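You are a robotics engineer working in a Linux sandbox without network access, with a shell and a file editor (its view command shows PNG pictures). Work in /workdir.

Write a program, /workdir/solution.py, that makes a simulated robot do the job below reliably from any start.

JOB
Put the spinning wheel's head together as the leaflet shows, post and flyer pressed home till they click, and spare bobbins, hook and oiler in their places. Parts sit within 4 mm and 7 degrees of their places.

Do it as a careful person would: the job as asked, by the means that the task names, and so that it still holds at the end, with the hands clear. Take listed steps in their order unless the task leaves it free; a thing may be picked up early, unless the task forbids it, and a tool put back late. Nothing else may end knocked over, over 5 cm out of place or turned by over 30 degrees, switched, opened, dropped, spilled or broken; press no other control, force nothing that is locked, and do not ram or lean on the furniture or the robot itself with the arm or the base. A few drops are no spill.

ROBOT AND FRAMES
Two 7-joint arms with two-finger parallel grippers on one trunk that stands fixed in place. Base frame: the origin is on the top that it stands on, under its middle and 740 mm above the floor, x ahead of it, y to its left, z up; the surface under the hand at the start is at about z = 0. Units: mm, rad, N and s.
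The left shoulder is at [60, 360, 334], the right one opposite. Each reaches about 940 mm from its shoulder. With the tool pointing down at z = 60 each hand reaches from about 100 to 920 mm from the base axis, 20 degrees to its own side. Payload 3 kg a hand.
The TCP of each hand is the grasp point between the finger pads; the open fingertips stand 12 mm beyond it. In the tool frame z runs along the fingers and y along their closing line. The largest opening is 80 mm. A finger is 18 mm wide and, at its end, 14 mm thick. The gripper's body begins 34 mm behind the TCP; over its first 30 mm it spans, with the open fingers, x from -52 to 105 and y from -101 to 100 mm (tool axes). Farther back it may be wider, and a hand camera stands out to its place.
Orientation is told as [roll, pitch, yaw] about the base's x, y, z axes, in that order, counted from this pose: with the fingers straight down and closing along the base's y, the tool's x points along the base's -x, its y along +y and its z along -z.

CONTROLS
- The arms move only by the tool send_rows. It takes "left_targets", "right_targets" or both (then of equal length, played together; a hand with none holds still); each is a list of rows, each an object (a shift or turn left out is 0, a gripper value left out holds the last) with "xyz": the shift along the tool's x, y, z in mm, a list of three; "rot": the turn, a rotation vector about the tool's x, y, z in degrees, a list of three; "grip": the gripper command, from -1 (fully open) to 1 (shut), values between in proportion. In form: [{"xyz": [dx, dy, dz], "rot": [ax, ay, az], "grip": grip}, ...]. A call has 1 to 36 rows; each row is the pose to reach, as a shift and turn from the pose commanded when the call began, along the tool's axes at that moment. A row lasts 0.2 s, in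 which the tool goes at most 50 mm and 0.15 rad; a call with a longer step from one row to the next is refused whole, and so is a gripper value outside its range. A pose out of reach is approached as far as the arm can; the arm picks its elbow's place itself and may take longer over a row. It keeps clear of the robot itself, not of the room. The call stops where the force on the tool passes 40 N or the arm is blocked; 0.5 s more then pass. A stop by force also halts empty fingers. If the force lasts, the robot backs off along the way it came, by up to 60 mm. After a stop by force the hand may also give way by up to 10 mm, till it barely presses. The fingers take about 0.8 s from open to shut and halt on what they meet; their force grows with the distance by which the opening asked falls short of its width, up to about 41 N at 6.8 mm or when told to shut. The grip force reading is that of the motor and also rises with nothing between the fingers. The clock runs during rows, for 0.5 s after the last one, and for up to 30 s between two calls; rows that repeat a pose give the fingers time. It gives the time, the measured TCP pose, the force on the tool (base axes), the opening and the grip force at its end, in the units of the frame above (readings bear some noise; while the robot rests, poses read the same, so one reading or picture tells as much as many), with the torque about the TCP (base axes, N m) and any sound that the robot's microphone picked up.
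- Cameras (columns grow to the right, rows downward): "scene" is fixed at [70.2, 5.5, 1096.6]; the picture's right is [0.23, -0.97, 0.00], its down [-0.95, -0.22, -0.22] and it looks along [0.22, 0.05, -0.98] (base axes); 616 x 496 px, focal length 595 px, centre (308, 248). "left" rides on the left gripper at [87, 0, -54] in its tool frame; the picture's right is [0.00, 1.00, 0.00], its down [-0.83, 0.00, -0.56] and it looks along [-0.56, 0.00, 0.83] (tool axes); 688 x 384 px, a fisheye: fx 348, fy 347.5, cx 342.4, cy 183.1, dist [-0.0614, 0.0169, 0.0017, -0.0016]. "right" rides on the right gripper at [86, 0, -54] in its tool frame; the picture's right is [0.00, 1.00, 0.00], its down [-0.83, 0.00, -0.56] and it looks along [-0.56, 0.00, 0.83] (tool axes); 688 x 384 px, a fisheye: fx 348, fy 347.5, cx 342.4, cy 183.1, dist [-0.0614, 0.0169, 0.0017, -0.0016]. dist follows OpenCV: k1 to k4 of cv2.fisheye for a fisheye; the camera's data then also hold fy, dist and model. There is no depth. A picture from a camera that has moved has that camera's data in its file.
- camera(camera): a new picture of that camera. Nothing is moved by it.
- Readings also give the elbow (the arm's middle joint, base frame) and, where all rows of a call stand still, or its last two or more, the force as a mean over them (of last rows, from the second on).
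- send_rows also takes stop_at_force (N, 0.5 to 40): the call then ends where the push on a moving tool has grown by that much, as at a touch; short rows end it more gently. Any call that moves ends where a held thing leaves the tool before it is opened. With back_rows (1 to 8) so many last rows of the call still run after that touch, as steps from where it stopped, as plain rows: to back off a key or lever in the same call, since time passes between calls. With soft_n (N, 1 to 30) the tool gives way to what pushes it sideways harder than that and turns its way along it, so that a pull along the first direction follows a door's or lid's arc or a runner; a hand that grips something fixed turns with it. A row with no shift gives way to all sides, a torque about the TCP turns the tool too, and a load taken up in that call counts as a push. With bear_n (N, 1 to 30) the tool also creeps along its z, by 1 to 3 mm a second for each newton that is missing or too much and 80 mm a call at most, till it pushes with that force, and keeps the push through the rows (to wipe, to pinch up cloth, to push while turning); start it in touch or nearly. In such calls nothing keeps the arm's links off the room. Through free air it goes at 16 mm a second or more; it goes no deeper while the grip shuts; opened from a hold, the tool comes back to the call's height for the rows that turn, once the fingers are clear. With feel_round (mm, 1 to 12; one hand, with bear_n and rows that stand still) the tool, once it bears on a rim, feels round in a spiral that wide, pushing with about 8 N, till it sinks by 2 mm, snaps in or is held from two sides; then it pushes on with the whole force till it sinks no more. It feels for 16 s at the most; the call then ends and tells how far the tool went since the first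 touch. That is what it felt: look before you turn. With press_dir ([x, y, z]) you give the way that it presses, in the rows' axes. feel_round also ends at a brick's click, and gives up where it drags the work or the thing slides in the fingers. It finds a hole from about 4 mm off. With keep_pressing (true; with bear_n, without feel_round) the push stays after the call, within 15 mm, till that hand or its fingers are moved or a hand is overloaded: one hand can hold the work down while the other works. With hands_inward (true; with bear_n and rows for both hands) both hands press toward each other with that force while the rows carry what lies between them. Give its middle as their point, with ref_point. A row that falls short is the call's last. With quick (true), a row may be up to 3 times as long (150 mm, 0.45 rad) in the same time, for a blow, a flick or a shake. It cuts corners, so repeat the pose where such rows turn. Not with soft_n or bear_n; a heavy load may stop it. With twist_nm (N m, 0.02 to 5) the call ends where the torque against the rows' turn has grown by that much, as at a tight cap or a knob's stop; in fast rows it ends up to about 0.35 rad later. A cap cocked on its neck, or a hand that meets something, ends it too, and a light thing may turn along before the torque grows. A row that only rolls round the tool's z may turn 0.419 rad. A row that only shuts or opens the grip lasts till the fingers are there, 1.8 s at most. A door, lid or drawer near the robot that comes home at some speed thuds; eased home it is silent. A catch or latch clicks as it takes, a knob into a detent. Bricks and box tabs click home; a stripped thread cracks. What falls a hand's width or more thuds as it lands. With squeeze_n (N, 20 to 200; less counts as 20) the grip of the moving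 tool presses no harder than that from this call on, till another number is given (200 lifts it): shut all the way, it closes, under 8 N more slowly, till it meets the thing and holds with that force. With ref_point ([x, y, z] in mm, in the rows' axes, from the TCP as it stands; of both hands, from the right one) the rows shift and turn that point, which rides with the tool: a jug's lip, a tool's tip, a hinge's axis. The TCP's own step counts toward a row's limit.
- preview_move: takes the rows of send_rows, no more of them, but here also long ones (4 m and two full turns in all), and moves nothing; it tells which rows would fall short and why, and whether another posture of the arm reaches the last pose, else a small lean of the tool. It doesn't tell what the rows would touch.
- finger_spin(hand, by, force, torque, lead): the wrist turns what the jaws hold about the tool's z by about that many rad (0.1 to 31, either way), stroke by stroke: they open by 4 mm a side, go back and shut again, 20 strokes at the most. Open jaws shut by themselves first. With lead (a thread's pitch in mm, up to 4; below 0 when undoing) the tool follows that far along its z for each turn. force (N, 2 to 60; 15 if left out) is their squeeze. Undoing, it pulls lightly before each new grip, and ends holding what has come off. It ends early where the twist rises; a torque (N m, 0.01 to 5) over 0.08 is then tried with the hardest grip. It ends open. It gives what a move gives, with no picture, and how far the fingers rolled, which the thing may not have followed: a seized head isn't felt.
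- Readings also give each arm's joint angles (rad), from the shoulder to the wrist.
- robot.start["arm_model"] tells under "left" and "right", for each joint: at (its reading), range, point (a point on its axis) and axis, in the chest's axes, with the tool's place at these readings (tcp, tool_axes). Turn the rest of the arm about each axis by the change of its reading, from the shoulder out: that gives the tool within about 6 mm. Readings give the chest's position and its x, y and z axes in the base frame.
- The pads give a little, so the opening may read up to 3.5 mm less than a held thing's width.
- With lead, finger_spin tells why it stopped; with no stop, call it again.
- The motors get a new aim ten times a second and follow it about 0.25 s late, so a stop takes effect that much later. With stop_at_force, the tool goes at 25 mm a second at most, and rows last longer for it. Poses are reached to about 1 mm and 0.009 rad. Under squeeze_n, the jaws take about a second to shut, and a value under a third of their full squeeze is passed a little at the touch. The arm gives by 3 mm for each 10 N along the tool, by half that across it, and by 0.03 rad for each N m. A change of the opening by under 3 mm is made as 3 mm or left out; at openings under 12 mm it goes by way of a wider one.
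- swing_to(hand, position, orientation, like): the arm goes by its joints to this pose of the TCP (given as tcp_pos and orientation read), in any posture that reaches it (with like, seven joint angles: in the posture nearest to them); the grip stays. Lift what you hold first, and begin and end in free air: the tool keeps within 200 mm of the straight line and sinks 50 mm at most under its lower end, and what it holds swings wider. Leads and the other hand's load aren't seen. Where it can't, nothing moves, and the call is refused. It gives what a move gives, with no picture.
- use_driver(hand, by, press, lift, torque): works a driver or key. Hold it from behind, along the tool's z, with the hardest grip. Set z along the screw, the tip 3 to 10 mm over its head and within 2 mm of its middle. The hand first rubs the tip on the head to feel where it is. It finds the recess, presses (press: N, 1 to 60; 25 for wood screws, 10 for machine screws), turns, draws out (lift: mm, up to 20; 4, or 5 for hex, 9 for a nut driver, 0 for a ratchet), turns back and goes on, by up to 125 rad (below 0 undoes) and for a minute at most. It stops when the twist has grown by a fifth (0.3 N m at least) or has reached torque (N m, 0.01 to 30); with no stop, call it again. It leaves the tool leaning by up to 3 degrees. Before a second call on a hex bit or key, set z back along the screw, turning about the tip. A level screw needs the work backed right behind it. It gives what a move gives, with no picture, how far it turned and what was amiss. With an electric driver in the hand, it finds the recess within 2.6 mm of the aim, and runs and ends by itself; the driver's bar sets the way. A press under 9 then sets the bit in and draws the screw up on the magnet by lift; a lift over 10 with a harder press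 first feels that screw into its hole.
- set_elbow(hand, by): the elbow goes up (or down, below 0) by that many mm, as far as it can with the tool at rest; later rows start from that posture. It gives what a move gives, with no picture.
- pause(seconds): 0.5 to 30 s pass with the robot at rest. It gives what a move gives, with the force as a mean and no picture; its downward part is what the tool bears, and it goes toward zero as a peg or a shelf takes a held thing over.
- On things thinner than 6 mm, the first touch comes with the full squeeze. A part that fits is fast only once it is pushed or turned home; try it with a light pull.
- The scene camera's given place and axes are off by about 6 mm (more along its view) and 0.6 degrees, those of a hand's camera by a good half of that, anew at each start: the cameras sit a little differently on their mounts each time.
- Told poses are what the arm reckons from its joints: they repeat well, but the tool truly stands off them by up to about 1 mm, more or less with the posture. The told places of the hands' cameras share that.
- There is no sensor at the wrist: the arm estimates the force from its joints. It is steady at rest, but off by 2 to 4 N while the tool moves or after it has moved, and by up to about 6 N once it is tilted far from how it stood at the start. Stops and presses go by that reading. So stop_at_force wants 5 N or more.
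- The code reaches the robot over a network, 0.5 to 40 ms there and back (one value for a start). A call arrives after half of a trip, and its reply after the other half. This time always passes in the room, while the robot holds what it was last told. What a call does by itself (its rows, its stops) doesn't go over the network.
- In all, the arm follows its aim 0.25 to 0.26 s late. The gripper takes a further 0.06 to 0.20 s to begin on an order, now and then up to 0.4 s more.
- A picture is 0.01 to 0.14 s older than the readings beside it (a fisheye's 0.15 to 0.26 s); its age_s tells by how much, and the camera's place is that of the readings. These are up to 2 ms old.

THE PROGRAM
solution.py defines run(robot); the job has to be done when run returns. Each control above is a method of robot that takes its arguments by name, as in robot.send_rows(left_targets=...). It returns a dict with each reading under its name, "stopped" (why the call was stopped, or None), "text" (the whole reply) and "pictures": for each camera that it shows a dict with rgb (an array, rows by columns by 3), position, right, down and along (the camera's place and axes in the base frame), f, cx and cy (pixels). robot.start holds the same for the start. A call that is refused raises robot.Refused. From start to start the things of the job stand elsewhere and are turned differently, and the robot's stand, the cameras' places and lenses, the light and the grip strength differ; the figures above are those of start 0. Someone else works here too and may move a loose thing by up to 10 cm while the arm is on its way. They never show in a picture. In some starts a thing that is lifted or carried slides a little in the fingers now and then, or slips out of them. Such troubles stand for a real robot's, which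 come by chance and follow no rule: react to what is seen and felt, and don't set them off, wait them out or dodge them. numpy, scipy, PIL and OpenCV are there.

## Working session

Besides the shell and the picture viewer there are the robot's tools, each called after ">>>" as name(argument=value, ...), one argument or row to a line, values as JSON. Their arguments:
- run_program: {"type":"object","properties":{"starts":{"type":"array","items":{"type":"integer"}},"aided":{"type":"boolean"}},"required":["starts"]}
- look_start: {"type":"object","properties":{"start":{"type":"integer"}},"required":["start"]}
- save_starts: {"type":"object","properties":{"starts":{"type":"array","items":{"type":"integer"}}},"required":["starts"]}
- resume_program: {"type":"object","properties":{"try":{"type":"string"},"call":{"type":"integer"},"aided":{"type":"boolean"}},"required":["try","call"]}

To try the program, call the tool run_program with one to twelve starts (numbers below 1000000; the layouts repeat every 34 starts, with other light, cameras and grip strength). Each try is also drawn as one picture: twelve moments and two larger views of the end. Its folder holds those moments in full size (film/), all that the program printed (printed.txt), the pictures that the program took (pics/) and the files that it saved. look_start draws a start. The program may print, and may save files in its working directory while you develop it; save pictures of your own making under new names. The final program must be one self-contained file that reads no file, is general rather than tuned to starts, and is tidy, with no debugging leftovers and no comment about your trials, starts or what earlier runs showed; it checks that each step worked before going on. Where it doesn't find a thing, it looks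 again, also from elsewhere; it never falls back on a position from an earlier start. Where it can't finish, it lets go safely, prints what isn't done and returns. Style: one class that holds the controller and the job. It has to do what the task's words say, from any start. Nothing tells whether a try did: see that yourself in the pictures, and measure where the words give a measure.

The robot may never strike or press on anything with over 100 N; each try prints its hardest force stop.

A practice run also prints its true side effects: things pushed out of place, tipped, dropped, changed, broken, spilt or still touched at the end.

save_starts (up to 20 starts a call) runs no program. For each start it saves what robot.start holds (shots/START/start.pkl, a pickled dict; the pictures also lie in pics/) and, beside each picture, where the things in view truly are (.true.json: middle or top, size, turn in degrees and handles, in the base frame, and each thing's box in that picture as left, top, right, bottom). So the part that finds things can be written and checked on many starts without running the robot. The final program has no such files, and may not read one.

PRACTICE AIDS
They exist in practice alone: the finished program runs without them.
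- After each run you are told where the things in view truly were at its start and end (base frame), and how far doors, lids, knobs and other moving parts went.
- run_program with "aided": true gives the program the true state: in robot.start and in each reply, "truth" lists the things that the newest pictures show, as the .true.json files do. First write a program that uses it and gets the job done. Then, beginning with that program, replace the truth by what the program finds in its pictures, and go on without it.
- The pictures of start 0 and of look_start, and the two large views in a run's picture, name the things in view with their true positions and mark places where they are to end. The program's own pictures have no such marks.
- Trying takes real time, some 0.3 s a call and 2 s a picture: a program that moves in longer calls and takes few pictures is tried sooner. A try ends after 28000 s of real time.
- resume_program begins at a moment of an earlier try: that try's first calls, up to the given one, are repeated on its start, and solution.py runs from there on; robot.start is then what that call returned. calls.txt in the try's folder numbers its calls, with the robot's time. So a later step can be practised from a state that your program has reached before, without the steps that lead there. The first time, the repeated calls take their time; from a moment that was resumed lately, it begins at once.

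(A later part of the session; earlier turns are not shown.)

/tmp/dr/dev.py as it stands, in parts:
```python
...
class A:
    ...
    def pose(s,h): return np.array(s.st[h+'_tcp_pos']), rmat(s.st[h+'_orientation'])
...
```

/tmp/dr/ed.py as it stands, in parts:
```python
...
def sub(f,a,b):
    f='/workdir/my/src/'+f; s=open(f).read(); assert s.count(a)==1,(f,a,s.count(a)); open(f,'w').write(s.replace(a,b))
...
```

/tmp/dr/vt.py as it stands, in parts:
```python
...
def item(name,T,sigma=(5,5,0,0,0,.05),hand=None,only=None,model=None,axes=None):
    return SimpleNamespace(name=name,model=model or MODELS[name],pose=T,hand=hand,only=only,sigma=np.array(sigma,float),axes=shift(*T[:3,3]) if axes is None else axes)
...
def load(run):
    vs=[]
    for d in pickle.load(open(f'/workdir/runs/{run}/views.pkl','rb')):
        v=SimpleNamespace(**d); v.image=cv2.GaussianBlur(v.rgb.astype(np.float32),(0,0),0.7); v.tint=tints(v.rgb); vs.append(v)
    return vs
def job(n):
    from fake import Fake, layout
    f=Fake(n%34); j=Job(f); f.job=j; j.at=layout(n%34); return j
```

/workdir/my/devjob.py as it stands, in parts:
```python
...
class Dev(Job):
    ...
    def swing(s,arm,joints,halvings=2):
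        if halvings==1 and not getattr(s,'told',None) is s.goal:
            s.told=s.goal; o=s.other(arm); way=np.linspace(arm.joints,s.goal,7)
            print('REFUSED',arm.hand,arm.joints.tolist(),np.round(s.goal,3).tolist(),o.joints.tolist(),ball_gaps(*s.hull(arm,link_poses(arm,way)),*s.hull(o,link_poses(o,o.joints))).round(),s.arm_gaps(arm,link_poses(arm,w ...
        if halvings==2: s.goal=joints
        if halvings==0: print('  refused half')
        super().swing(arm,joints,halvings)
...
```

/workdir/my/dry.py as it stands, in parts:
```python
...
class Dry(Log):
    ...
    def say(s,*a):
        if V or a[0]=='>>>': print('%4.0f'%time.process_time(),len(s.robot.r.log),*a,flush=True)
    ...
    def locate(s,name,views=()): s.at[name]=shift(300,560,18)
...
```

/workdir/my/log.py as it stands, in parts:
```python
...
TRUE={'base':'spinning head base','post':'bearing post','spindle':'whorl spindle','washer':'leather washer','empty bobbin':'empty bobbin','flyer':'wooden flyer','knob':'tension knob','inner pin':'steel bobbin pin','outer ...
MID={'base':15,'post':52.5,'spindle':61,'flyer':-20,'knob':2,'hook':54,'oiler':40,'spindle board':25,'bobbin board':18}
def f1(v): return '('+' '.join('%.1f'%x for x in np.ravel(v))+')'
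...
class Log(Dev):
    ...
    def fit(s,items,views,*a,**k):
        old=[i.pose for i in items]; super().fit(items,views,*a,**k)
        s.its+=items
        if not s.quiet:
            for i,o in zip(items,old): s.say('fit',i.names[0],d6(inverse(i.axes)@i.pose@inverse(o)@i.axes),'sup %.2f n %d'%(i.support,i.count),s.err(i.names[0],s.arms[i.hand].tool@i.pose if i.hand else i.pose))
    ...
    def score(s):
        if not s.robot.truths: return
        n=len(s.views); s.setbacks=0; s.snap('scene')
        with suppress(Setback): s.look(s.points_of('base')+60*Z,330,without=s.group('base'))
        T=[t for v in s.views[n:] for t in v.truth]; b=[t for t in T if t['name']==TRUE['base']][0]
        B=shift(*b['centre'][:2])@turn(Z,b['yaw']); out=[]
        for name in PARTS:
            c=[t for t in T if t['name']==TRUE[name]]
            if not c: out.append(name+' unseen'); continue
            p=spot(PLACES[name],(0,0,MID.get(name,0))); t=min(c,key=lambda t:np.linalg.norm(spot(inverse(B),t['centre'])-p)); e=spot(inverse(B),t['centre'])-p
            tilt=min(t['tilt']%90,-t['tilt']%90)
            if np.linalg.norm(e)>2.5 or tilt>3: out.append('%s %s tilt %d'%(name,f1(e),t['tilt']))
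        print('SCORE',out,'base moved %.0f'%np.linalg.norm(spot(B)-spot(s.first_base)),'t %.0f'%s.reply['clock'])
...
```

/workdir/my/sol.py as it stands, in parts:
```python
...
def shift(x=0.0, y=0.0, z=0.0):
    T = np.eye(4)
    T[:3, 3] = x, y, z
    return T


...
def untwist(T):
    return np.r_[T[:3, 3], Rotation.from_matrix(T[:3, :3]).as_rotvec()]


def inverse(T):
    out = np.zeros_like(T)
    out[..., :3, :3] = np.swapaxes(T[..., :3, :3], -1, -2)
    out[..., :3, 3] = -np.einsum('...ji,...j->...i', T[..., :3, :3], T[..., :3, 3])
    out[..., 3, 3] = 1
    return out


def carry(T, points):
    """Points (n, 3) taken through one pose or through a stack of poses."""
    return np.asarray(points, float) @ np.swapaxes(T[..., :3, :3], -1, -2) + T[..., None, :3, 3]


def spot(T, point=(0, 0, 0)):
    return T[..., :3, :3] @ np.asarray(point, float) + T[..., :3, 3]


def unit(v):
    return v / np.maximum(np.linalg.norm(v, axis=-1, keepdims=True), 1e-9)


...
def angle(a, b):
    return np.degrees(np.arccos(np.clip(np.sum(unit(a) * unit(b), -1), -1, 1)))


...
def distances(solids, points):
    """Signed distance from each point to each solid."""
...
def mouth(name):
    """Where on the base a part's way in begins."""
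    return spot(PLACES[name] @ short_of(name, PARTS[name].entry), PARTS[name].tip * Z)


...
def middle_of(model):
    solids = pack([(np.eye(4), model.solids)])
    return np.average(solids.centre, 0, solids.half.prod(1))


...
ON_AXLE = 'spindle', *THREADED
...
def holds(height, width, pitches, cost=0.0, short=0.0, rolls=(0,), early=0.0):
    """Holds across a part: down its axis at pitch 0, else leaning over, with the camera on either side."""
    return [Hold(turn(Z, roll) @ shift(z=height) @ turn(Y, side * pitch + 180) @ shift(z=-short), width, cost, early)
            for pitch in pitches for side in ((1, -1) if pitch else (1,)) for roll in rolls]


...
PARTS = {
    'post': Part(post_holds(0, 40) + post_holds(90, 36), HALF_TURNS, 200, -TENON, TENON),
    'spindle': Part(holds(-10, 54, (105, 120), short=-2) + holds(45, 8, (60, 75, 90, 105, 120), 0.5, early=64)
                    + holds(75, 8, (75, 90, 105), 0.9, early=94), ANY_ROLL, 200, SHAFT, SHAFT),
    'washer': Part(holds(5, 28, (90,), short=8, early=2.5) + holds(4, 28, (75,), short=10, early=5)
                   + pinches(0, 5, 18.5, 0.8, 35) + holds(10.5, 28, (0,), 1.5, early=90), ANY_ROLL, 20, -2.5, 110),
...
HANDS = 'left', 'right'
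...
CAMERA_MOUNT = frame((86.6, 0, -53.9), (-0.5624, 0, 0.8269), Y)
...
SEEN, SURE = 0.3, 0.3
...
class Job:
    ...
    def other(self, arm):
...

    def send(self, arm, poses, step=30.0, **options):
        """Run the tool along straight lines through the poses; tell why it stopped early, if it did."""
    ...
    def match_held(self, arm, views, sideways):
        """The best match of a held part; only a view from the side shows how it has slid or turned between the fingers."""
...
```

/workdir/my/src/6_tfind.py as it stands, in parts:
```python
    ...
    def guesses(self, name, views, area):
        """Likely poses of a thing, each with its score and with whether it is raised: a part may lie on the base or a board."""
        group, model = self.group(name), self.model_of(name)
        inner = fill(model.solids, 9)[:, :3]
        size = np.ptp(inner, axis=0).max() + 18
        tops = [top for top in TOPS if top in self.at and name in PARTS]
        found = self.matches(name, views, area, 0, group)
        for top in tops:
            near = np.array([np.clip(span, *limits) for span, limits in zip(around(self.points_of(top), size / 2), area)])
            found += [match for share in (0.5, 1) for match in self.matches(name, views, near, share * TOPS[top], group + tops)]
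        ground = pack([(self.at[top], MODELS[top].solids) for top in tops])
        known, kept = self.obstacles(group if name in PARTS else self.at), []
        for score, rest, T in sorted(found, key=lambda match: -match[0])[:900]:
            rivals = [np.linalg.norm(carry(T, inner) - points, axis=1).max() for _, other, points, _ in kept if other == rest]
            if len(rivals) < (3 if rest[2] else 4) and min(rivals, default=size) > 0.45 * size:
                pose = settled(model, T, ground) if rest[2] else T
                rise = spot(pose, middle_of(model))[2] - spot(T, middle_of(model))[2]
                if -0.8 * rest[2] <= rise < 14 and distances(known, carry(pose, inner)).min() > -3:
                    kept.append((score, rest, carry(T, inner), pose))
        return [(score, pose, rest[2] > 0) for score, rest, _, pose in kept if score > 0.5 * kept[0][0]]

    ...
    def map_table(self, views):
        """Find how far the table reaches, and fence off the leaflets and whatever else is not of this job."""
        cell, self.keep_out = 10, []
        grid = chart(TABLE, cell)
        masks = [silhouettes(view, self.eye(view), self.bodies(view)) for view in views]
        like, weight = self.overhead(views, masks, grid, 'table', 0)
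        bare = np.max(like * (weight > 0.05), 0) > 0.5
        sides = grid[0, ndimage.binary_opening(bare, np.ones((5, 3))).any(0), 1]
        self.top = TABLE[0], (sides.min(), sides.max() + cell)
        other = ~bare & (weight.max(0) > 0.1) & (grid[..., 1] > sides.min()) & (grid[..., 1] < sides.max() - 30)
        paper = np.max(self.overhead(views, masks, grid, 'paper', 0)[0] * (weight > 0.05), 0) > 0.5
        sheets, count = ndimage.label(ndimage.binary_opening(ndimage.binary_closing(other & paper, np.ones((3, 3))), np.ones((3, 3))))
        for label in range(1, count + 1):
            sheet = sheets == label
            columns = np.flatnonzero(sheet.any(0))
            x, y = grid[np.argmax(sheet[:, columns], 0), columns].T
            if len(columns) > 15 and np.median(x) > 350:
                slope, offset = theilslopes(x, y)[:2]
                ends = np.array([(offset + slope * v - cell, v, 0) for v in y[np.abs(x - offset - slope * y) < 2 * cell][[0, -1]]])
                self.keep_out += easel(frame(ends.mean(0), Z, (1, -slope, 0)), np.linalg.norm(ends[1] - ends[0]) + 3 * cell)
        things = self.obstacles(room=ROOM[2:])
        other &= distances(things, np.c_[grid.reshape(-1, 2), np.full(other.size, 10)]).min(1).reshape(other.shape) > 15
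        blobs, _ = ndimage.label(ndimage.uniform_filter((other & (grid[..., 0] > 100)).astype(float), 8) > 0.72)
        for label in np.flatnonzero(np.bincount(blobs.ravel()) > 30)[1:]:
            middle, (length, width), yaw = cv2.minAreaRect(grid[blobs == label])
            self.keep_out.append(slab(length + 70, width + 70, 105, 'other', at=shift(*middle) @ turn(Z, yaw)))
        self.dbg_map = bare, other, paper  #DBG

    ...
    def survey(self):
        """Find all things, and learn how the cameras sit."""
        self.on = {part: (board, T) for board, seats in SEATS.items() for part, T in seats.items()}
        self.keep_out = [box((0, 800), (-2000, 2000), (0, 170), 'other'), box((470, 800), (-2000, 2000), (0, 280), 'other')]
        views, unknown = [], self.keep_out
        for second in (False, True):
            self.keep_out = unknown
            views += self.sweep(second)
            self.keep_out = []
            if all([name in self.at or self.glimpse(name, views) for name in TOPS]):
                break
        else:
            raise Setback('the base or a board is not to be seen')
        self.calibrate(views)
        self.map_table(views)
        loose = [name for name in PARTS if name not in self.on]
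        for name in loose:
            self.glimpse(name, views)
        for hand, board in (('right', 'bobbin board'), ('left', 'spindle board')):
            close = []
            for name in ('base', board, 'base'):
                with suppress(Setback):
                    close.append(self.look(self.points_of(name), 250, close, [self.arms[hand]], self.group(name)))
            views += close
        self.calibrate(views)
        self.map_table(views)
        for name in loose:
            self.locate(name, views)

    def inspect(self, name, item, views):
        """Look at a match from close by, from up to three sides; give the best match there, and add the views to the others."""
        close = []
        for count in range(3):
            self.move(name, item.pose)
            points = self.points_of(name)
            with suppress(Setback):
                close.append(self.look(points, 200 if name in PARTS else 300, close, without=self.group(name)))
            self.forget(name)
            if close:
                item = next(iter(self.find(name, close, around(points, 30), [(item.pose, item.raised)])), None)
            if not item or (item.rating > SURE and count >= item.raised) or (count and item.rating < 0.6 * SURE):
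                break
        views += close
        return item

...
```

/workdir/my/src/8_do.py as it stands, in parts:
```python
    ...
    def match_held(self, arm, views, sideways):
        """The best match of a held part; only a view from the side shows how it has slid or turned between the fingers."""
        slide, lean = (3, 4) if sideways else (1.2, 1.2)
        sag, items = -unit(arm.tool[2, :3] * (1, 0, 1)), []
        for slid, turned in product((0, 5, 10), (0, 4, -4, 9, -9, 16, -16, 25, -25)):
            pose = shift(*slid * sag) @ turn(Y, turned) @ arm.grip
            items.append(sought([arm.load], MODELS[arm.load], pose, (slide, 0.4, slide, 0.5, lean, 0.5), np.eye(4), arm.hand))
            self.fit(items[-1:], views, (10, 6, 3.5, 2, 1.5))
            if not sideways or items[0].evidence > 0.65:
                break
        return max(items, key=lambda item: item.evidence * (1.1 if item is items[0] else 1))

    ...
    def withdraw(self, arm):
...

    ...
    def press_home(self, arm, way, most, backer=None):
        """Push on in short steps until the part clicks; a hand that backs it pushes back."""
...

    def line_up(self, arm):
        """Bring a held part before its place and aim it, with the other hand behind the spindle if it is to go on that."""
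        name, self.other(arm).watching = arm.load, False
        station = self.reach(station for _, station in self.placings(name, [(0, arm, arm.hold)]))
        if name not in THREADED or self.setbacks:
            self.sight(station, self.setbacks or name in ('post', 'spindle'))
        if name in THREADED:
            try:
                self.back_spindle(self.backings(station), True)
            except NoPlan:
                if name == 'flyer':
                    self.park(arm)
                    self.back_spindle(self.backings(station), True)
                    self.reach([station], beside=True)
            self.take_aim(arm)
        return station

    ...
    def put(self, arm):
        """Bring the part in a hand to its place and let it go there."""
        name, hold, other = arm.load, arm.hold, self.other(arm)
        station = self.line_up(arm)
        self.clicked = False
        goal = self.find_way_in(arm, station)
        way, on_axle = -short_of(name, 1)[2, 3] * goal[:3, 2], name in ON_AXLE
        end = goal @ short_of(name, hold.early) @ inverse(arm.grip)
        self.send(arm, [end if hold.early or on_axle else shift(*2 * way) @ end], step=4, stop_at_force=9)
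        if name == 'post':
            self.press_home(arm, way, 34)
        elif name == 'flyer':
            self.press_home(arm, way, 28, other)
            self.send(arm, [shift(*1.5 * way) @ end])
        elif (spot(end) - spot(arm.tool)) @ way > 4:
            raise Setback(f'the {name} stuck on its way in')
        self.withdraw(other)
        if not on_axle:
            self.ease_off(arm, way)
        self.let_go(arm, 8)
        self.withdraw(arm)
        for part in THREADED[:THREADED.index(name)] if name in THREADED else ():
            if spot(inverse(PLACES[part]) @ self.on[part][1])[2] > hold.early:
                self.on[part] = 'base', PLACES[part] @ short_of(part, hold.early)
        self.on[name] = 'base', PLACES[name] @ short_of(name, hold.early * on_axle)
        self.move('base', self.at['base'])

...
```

```bash
cd /workdir/my; export OMP_NUM_THREADS=1 OPENBLAS_NUM_THREADS=1; cat > h4.py <<'Q'
"""own-view lean estimates against the truth's tilt"""
from vt import *
import glob,collections
from log import TRUE,MID,d6,f1
R=collections.defaultdict(list)
for run in sorted(sum((glob.glob('/workdir/runs/%s_*'%p) for p in sys.argv[1].split(',')),[])):
    run=run.split('/')[-1]; vs=load(run); j=job(int(run.split('start')[1])); done=set()
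    for i,a in enumerate(vs):
        if a.camera in HANDS and a.holds[a.camera][1] and a.holds[a.camera][1] not in done:
            w,name,grip=a.holds[a.camera]; T=a.tools[a.camera]@grip
            if 'base' not in a.at or np.linalg.norm(spot(T,PARTS[name].tip*Z)-spot(a.at['base'],mouth(name)))>45: continue
            done.add(name)
            j.at=dict(a.at); j.on=dict(a.on); j.mount=a.mount; arm=j.arms[a.camera]; arm.load,arm.grip=name,grip; arm.tool=a.tools[a.camera]
            c=[t for t in a.truth if t['name']==TRUE[name]]
            if not c: continue
            t=min(c,key=lambda t:np.linalg.norm(spot(T)-t['centre']))
            m=j.match_held(arm,[a],False); j.fit([m],[a],(6,4,3,2,1.5)); d=untwist(m.pose@inverse(grip))
            tt=t['tilt']%180; tt=abs(tt-90) if name in ON_AXLE else min(tt,180-tt)
            R[name].append((angle(grip[:3,2],spot(CAMERA_MOUNT)),np.degrees(d[4]),tt,m.support,np.degrees(d[3])))
for n,v in R.items():
    print(n,' '.join('%d:%.1f/%d'%(min(a,180-a),l,t) for a,l,t,s,r in sorted(v)),'| sup %.2f'%np.median([x[3] for x in v]),'mean err %.2f'%np.mean([abs(abs(x[1])-x[2]) for x in v if x[2]<3]))
Q
timeout 550 python3 h4.py 022,027
```

```text
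post 1:-0.2/1 1:0.0/1 1:0.1/0 13:0.4/0 16:-0.5/1 16:-0.5/1 16:-0.2/0 16:-0.2/1 16:0.0/1 58:-0.0/0 58:0.1/0 76:0.2/0 76:0.9/1 | sup 0.63 mean err 0.43
spindle 31:-0.2/0 31:-0.2/0 31:-0.2/0 31:0.4/0 31:0.5/1 31:4.0/5 46:2.5/4 46:2.6/8 46:-0.8/0 46:-0.7/6 16:1.1/2 | sup 0.73 mean err 0.45
washer 16:0.4/1 16:0.5/0 16:0.5/0 31:0.6/0 90:-0.2/0 90:-0.1/0 90:-0.1/0 90:0.1/0 | sup 0.76 mean err 0.34
empty bobbin 31:0.2/0 31:0.4/0 31:0.4/0 31:1.0/0 90:-0.7/0 90:-0.3/0 90:-0.3/0 90:-0.0/0 | sup 0.64 mean err 0.40
flyer 41:-1.1/0 41:-0.8/0 41:-0.6/0 41:-0.5/0 41:0.6/0 49:0.3/1 31:-0.5/1 31:1.3/0 | sup 0.64 mean err 0.75
knob 28:-0.3/0 28:0.0/0 58:-1.3/0 58:-1.2/0 58:-0.5/0 73:-0.2/0 88:-0.0/1 | sup 0.58 mean err 0.65
inner pin 1:-0.2/0 28:0.2/0 28:0.2/0 43:0.4/0 58:-0.9/0 88:-0.9/0 | sup 0.71 mean err 0.46
outer pin 1:0.9/2 28:-0.2/0 28:-0.0/0 43:-0.1/0 43:0.9/0 73:-0.2/0 | sup 0.75 mean err 0.41
red bobbin 28:-0.2/0 28:0.0/0 43:0.1/5 58:0.6/0 58:0.7/1 73:0.2/1 | sup 0.71 mean err 0.38
green bobbin 28:-0.0/0 43:0.2/0 43:0.5/1 43:0.6/1 73:-0.2/0 73:0.2/0 | sup 0.70 mean err 0.26
oiler 43:-0.4/1 43:0.1/1 43:2.1/3 58:-0.2/0 73:-0.4/0 88:-1.6/0 | sup 0.75 mean err 0.74
hook 1:3.4/0 8:-3.6/0 8:0.4/0 8:1.2/1 8:1.6/0 18:-0.0/0 | sup 0.71 mean err 1.53
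```

```bash
cd /workdir/my; export OMP_NUM_THREADS=1 OPENBLAS_NUM_THREADS=1; python3 - <<'Q'
from ed import *
sub('6_tfind.py',"np.bincount(blobs.ravel()) > 30","np.bincount(blobs.ravel()) > 75")
sub('6_tfind.py',"""        for name in loose:
            self.locate(name, views)""","""        for name in loose:
            with suppress(Setback):
                self.locate(name, views)""")
sub('6_tfind.py',"""                if -0.8 * rest[2] <= rise < 14 and distances(known, carry(pose, inner)).min() > -3:""",
"""                on_table = all(low + 15 < v < high - 15 for v, (low, high) in zip(spot(pose, middle_of(model)), self.top))
                if on_table and -0.8 * rest[2] <= rise < 14 and distances(known, carry(pose, inner)).min() > -3:""")
sub('6_tfind.py',"""            if not item or (item.rating > SURE and count >= item.raised) or (count and item.rating < 0.6 * SURE):""",
"""            if not item or (count and not 0.6 * SURE < item.rating < SURE) or (item.rating > 1.4 * SURE and not item.raised):""")
sub('8_do.py',"""        slide, lean = (3, 4) if sideways else (1.2, 1.2)
""","""        end_on = abs(arm.grip[:3, 2] @ unit(spot(CAMERA_MOUNT))) > 0.93
        slide, lean = (3, 4) if sideways else (1.2, 0.02 if end_on else 1.2)
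""")
sub('8_do.py',"""            self.press_home(arm, way, 28, other)
            self.send(arm, [shift(*1.5 * way) @ end])
""","""            self.press_home(arm, way, 28, other)
            self.share_end_play(arm, way)
""")
sub('8_do.py',"""    def line_up(""","""    def share_end_play(self, arm, way):
        \"\"\"Pull the flyer lightly till the whorl bears on the post, then leave the spindle's end play on both sides of it.\"\"\"
        self.send(arm, [shift(*-5.5 * way) @ arm.tool], step=2)
        self.withdraw(self.other(arm))
        self.send(arm, [shift(*2.7 * way) @ arm.aim])

    def line_up(""")
sub('../log.py',"        if not s.robot.truths: return\n","        if not s.robot.truths or s.first_base is None: return\n")
sub('../log.py',"if np.linalg.norm(e)>2.5 or tilt>3: out.append('%s %s tilt %d'%(name,f1(e),t['tilt']))","if np.linalg.norm(e)>2.5 or tilt>3 or name in ON_AXLE: out.append('%s %s'%(name[:4],f1(e))+' tilt %d'%t['tilt']*(tilt>2))")
sub('../devjob.py',"print('REFUSED'","s.say('REFUSED'")
sub('../devjob.py',"print('  refused half')","s.say('  refused half')")
Q
./build.sh; sed -n '/def ease_off/,/def find_way_in/p' src/8_do.py; timeout 500 python3 dry.py 21 2>&1 | tail
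```

```text
    def ease_off(self, arm, way):
        """Take the push off a part."""
        for _ in range(3):
            if -arm.force @ way > 4:
                self.send(arm, [shift(*0.3 * (arm.force @ way) * way) @ arm.aim])

    def share_end_play(self, arm, way):
        """Pull the flyer lightly till the whorl bears on the post, then leave the spindle's end play on both sides of it."""
        self.send(arm, [shift(*-5.5 * way) @ arm.tool], step=2)
        self.withdraw(self.other(arm))
        self.send(arm, [shift(*2.7 * way) @ arm.aim])

    def line_up(self, arm):
        """Bring a held part before its place and aim it, with the other hand behind the spindle if it is to go on that."""
        name, self.other(arm).watching = arm.load, False
        station = self.reach(station for _, station in self.placings(name, [(0, arm, arm.hold)]))
        if name not in THREADED or self.setbacks:
            self.sight(station, self.setbacks or name in ('post', 'spindle'))
        if name in THREADED:
            try:
                self.back_spindle(self.backings(station), True)
            except NoPlan:
                if name == 'flyer':
                    self.park(arm)
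                    self.back_spindle(self.backings(station), True)
                    self.reach([station], beside=True)
            self.take_aim(arm)
        return station

    def find_way_in(self, arm, station):
== 21
 190 377 >>> The head is put together.
    21 {'rows': 164, 'snap': 55, 'swing': 158} cpu 189
```

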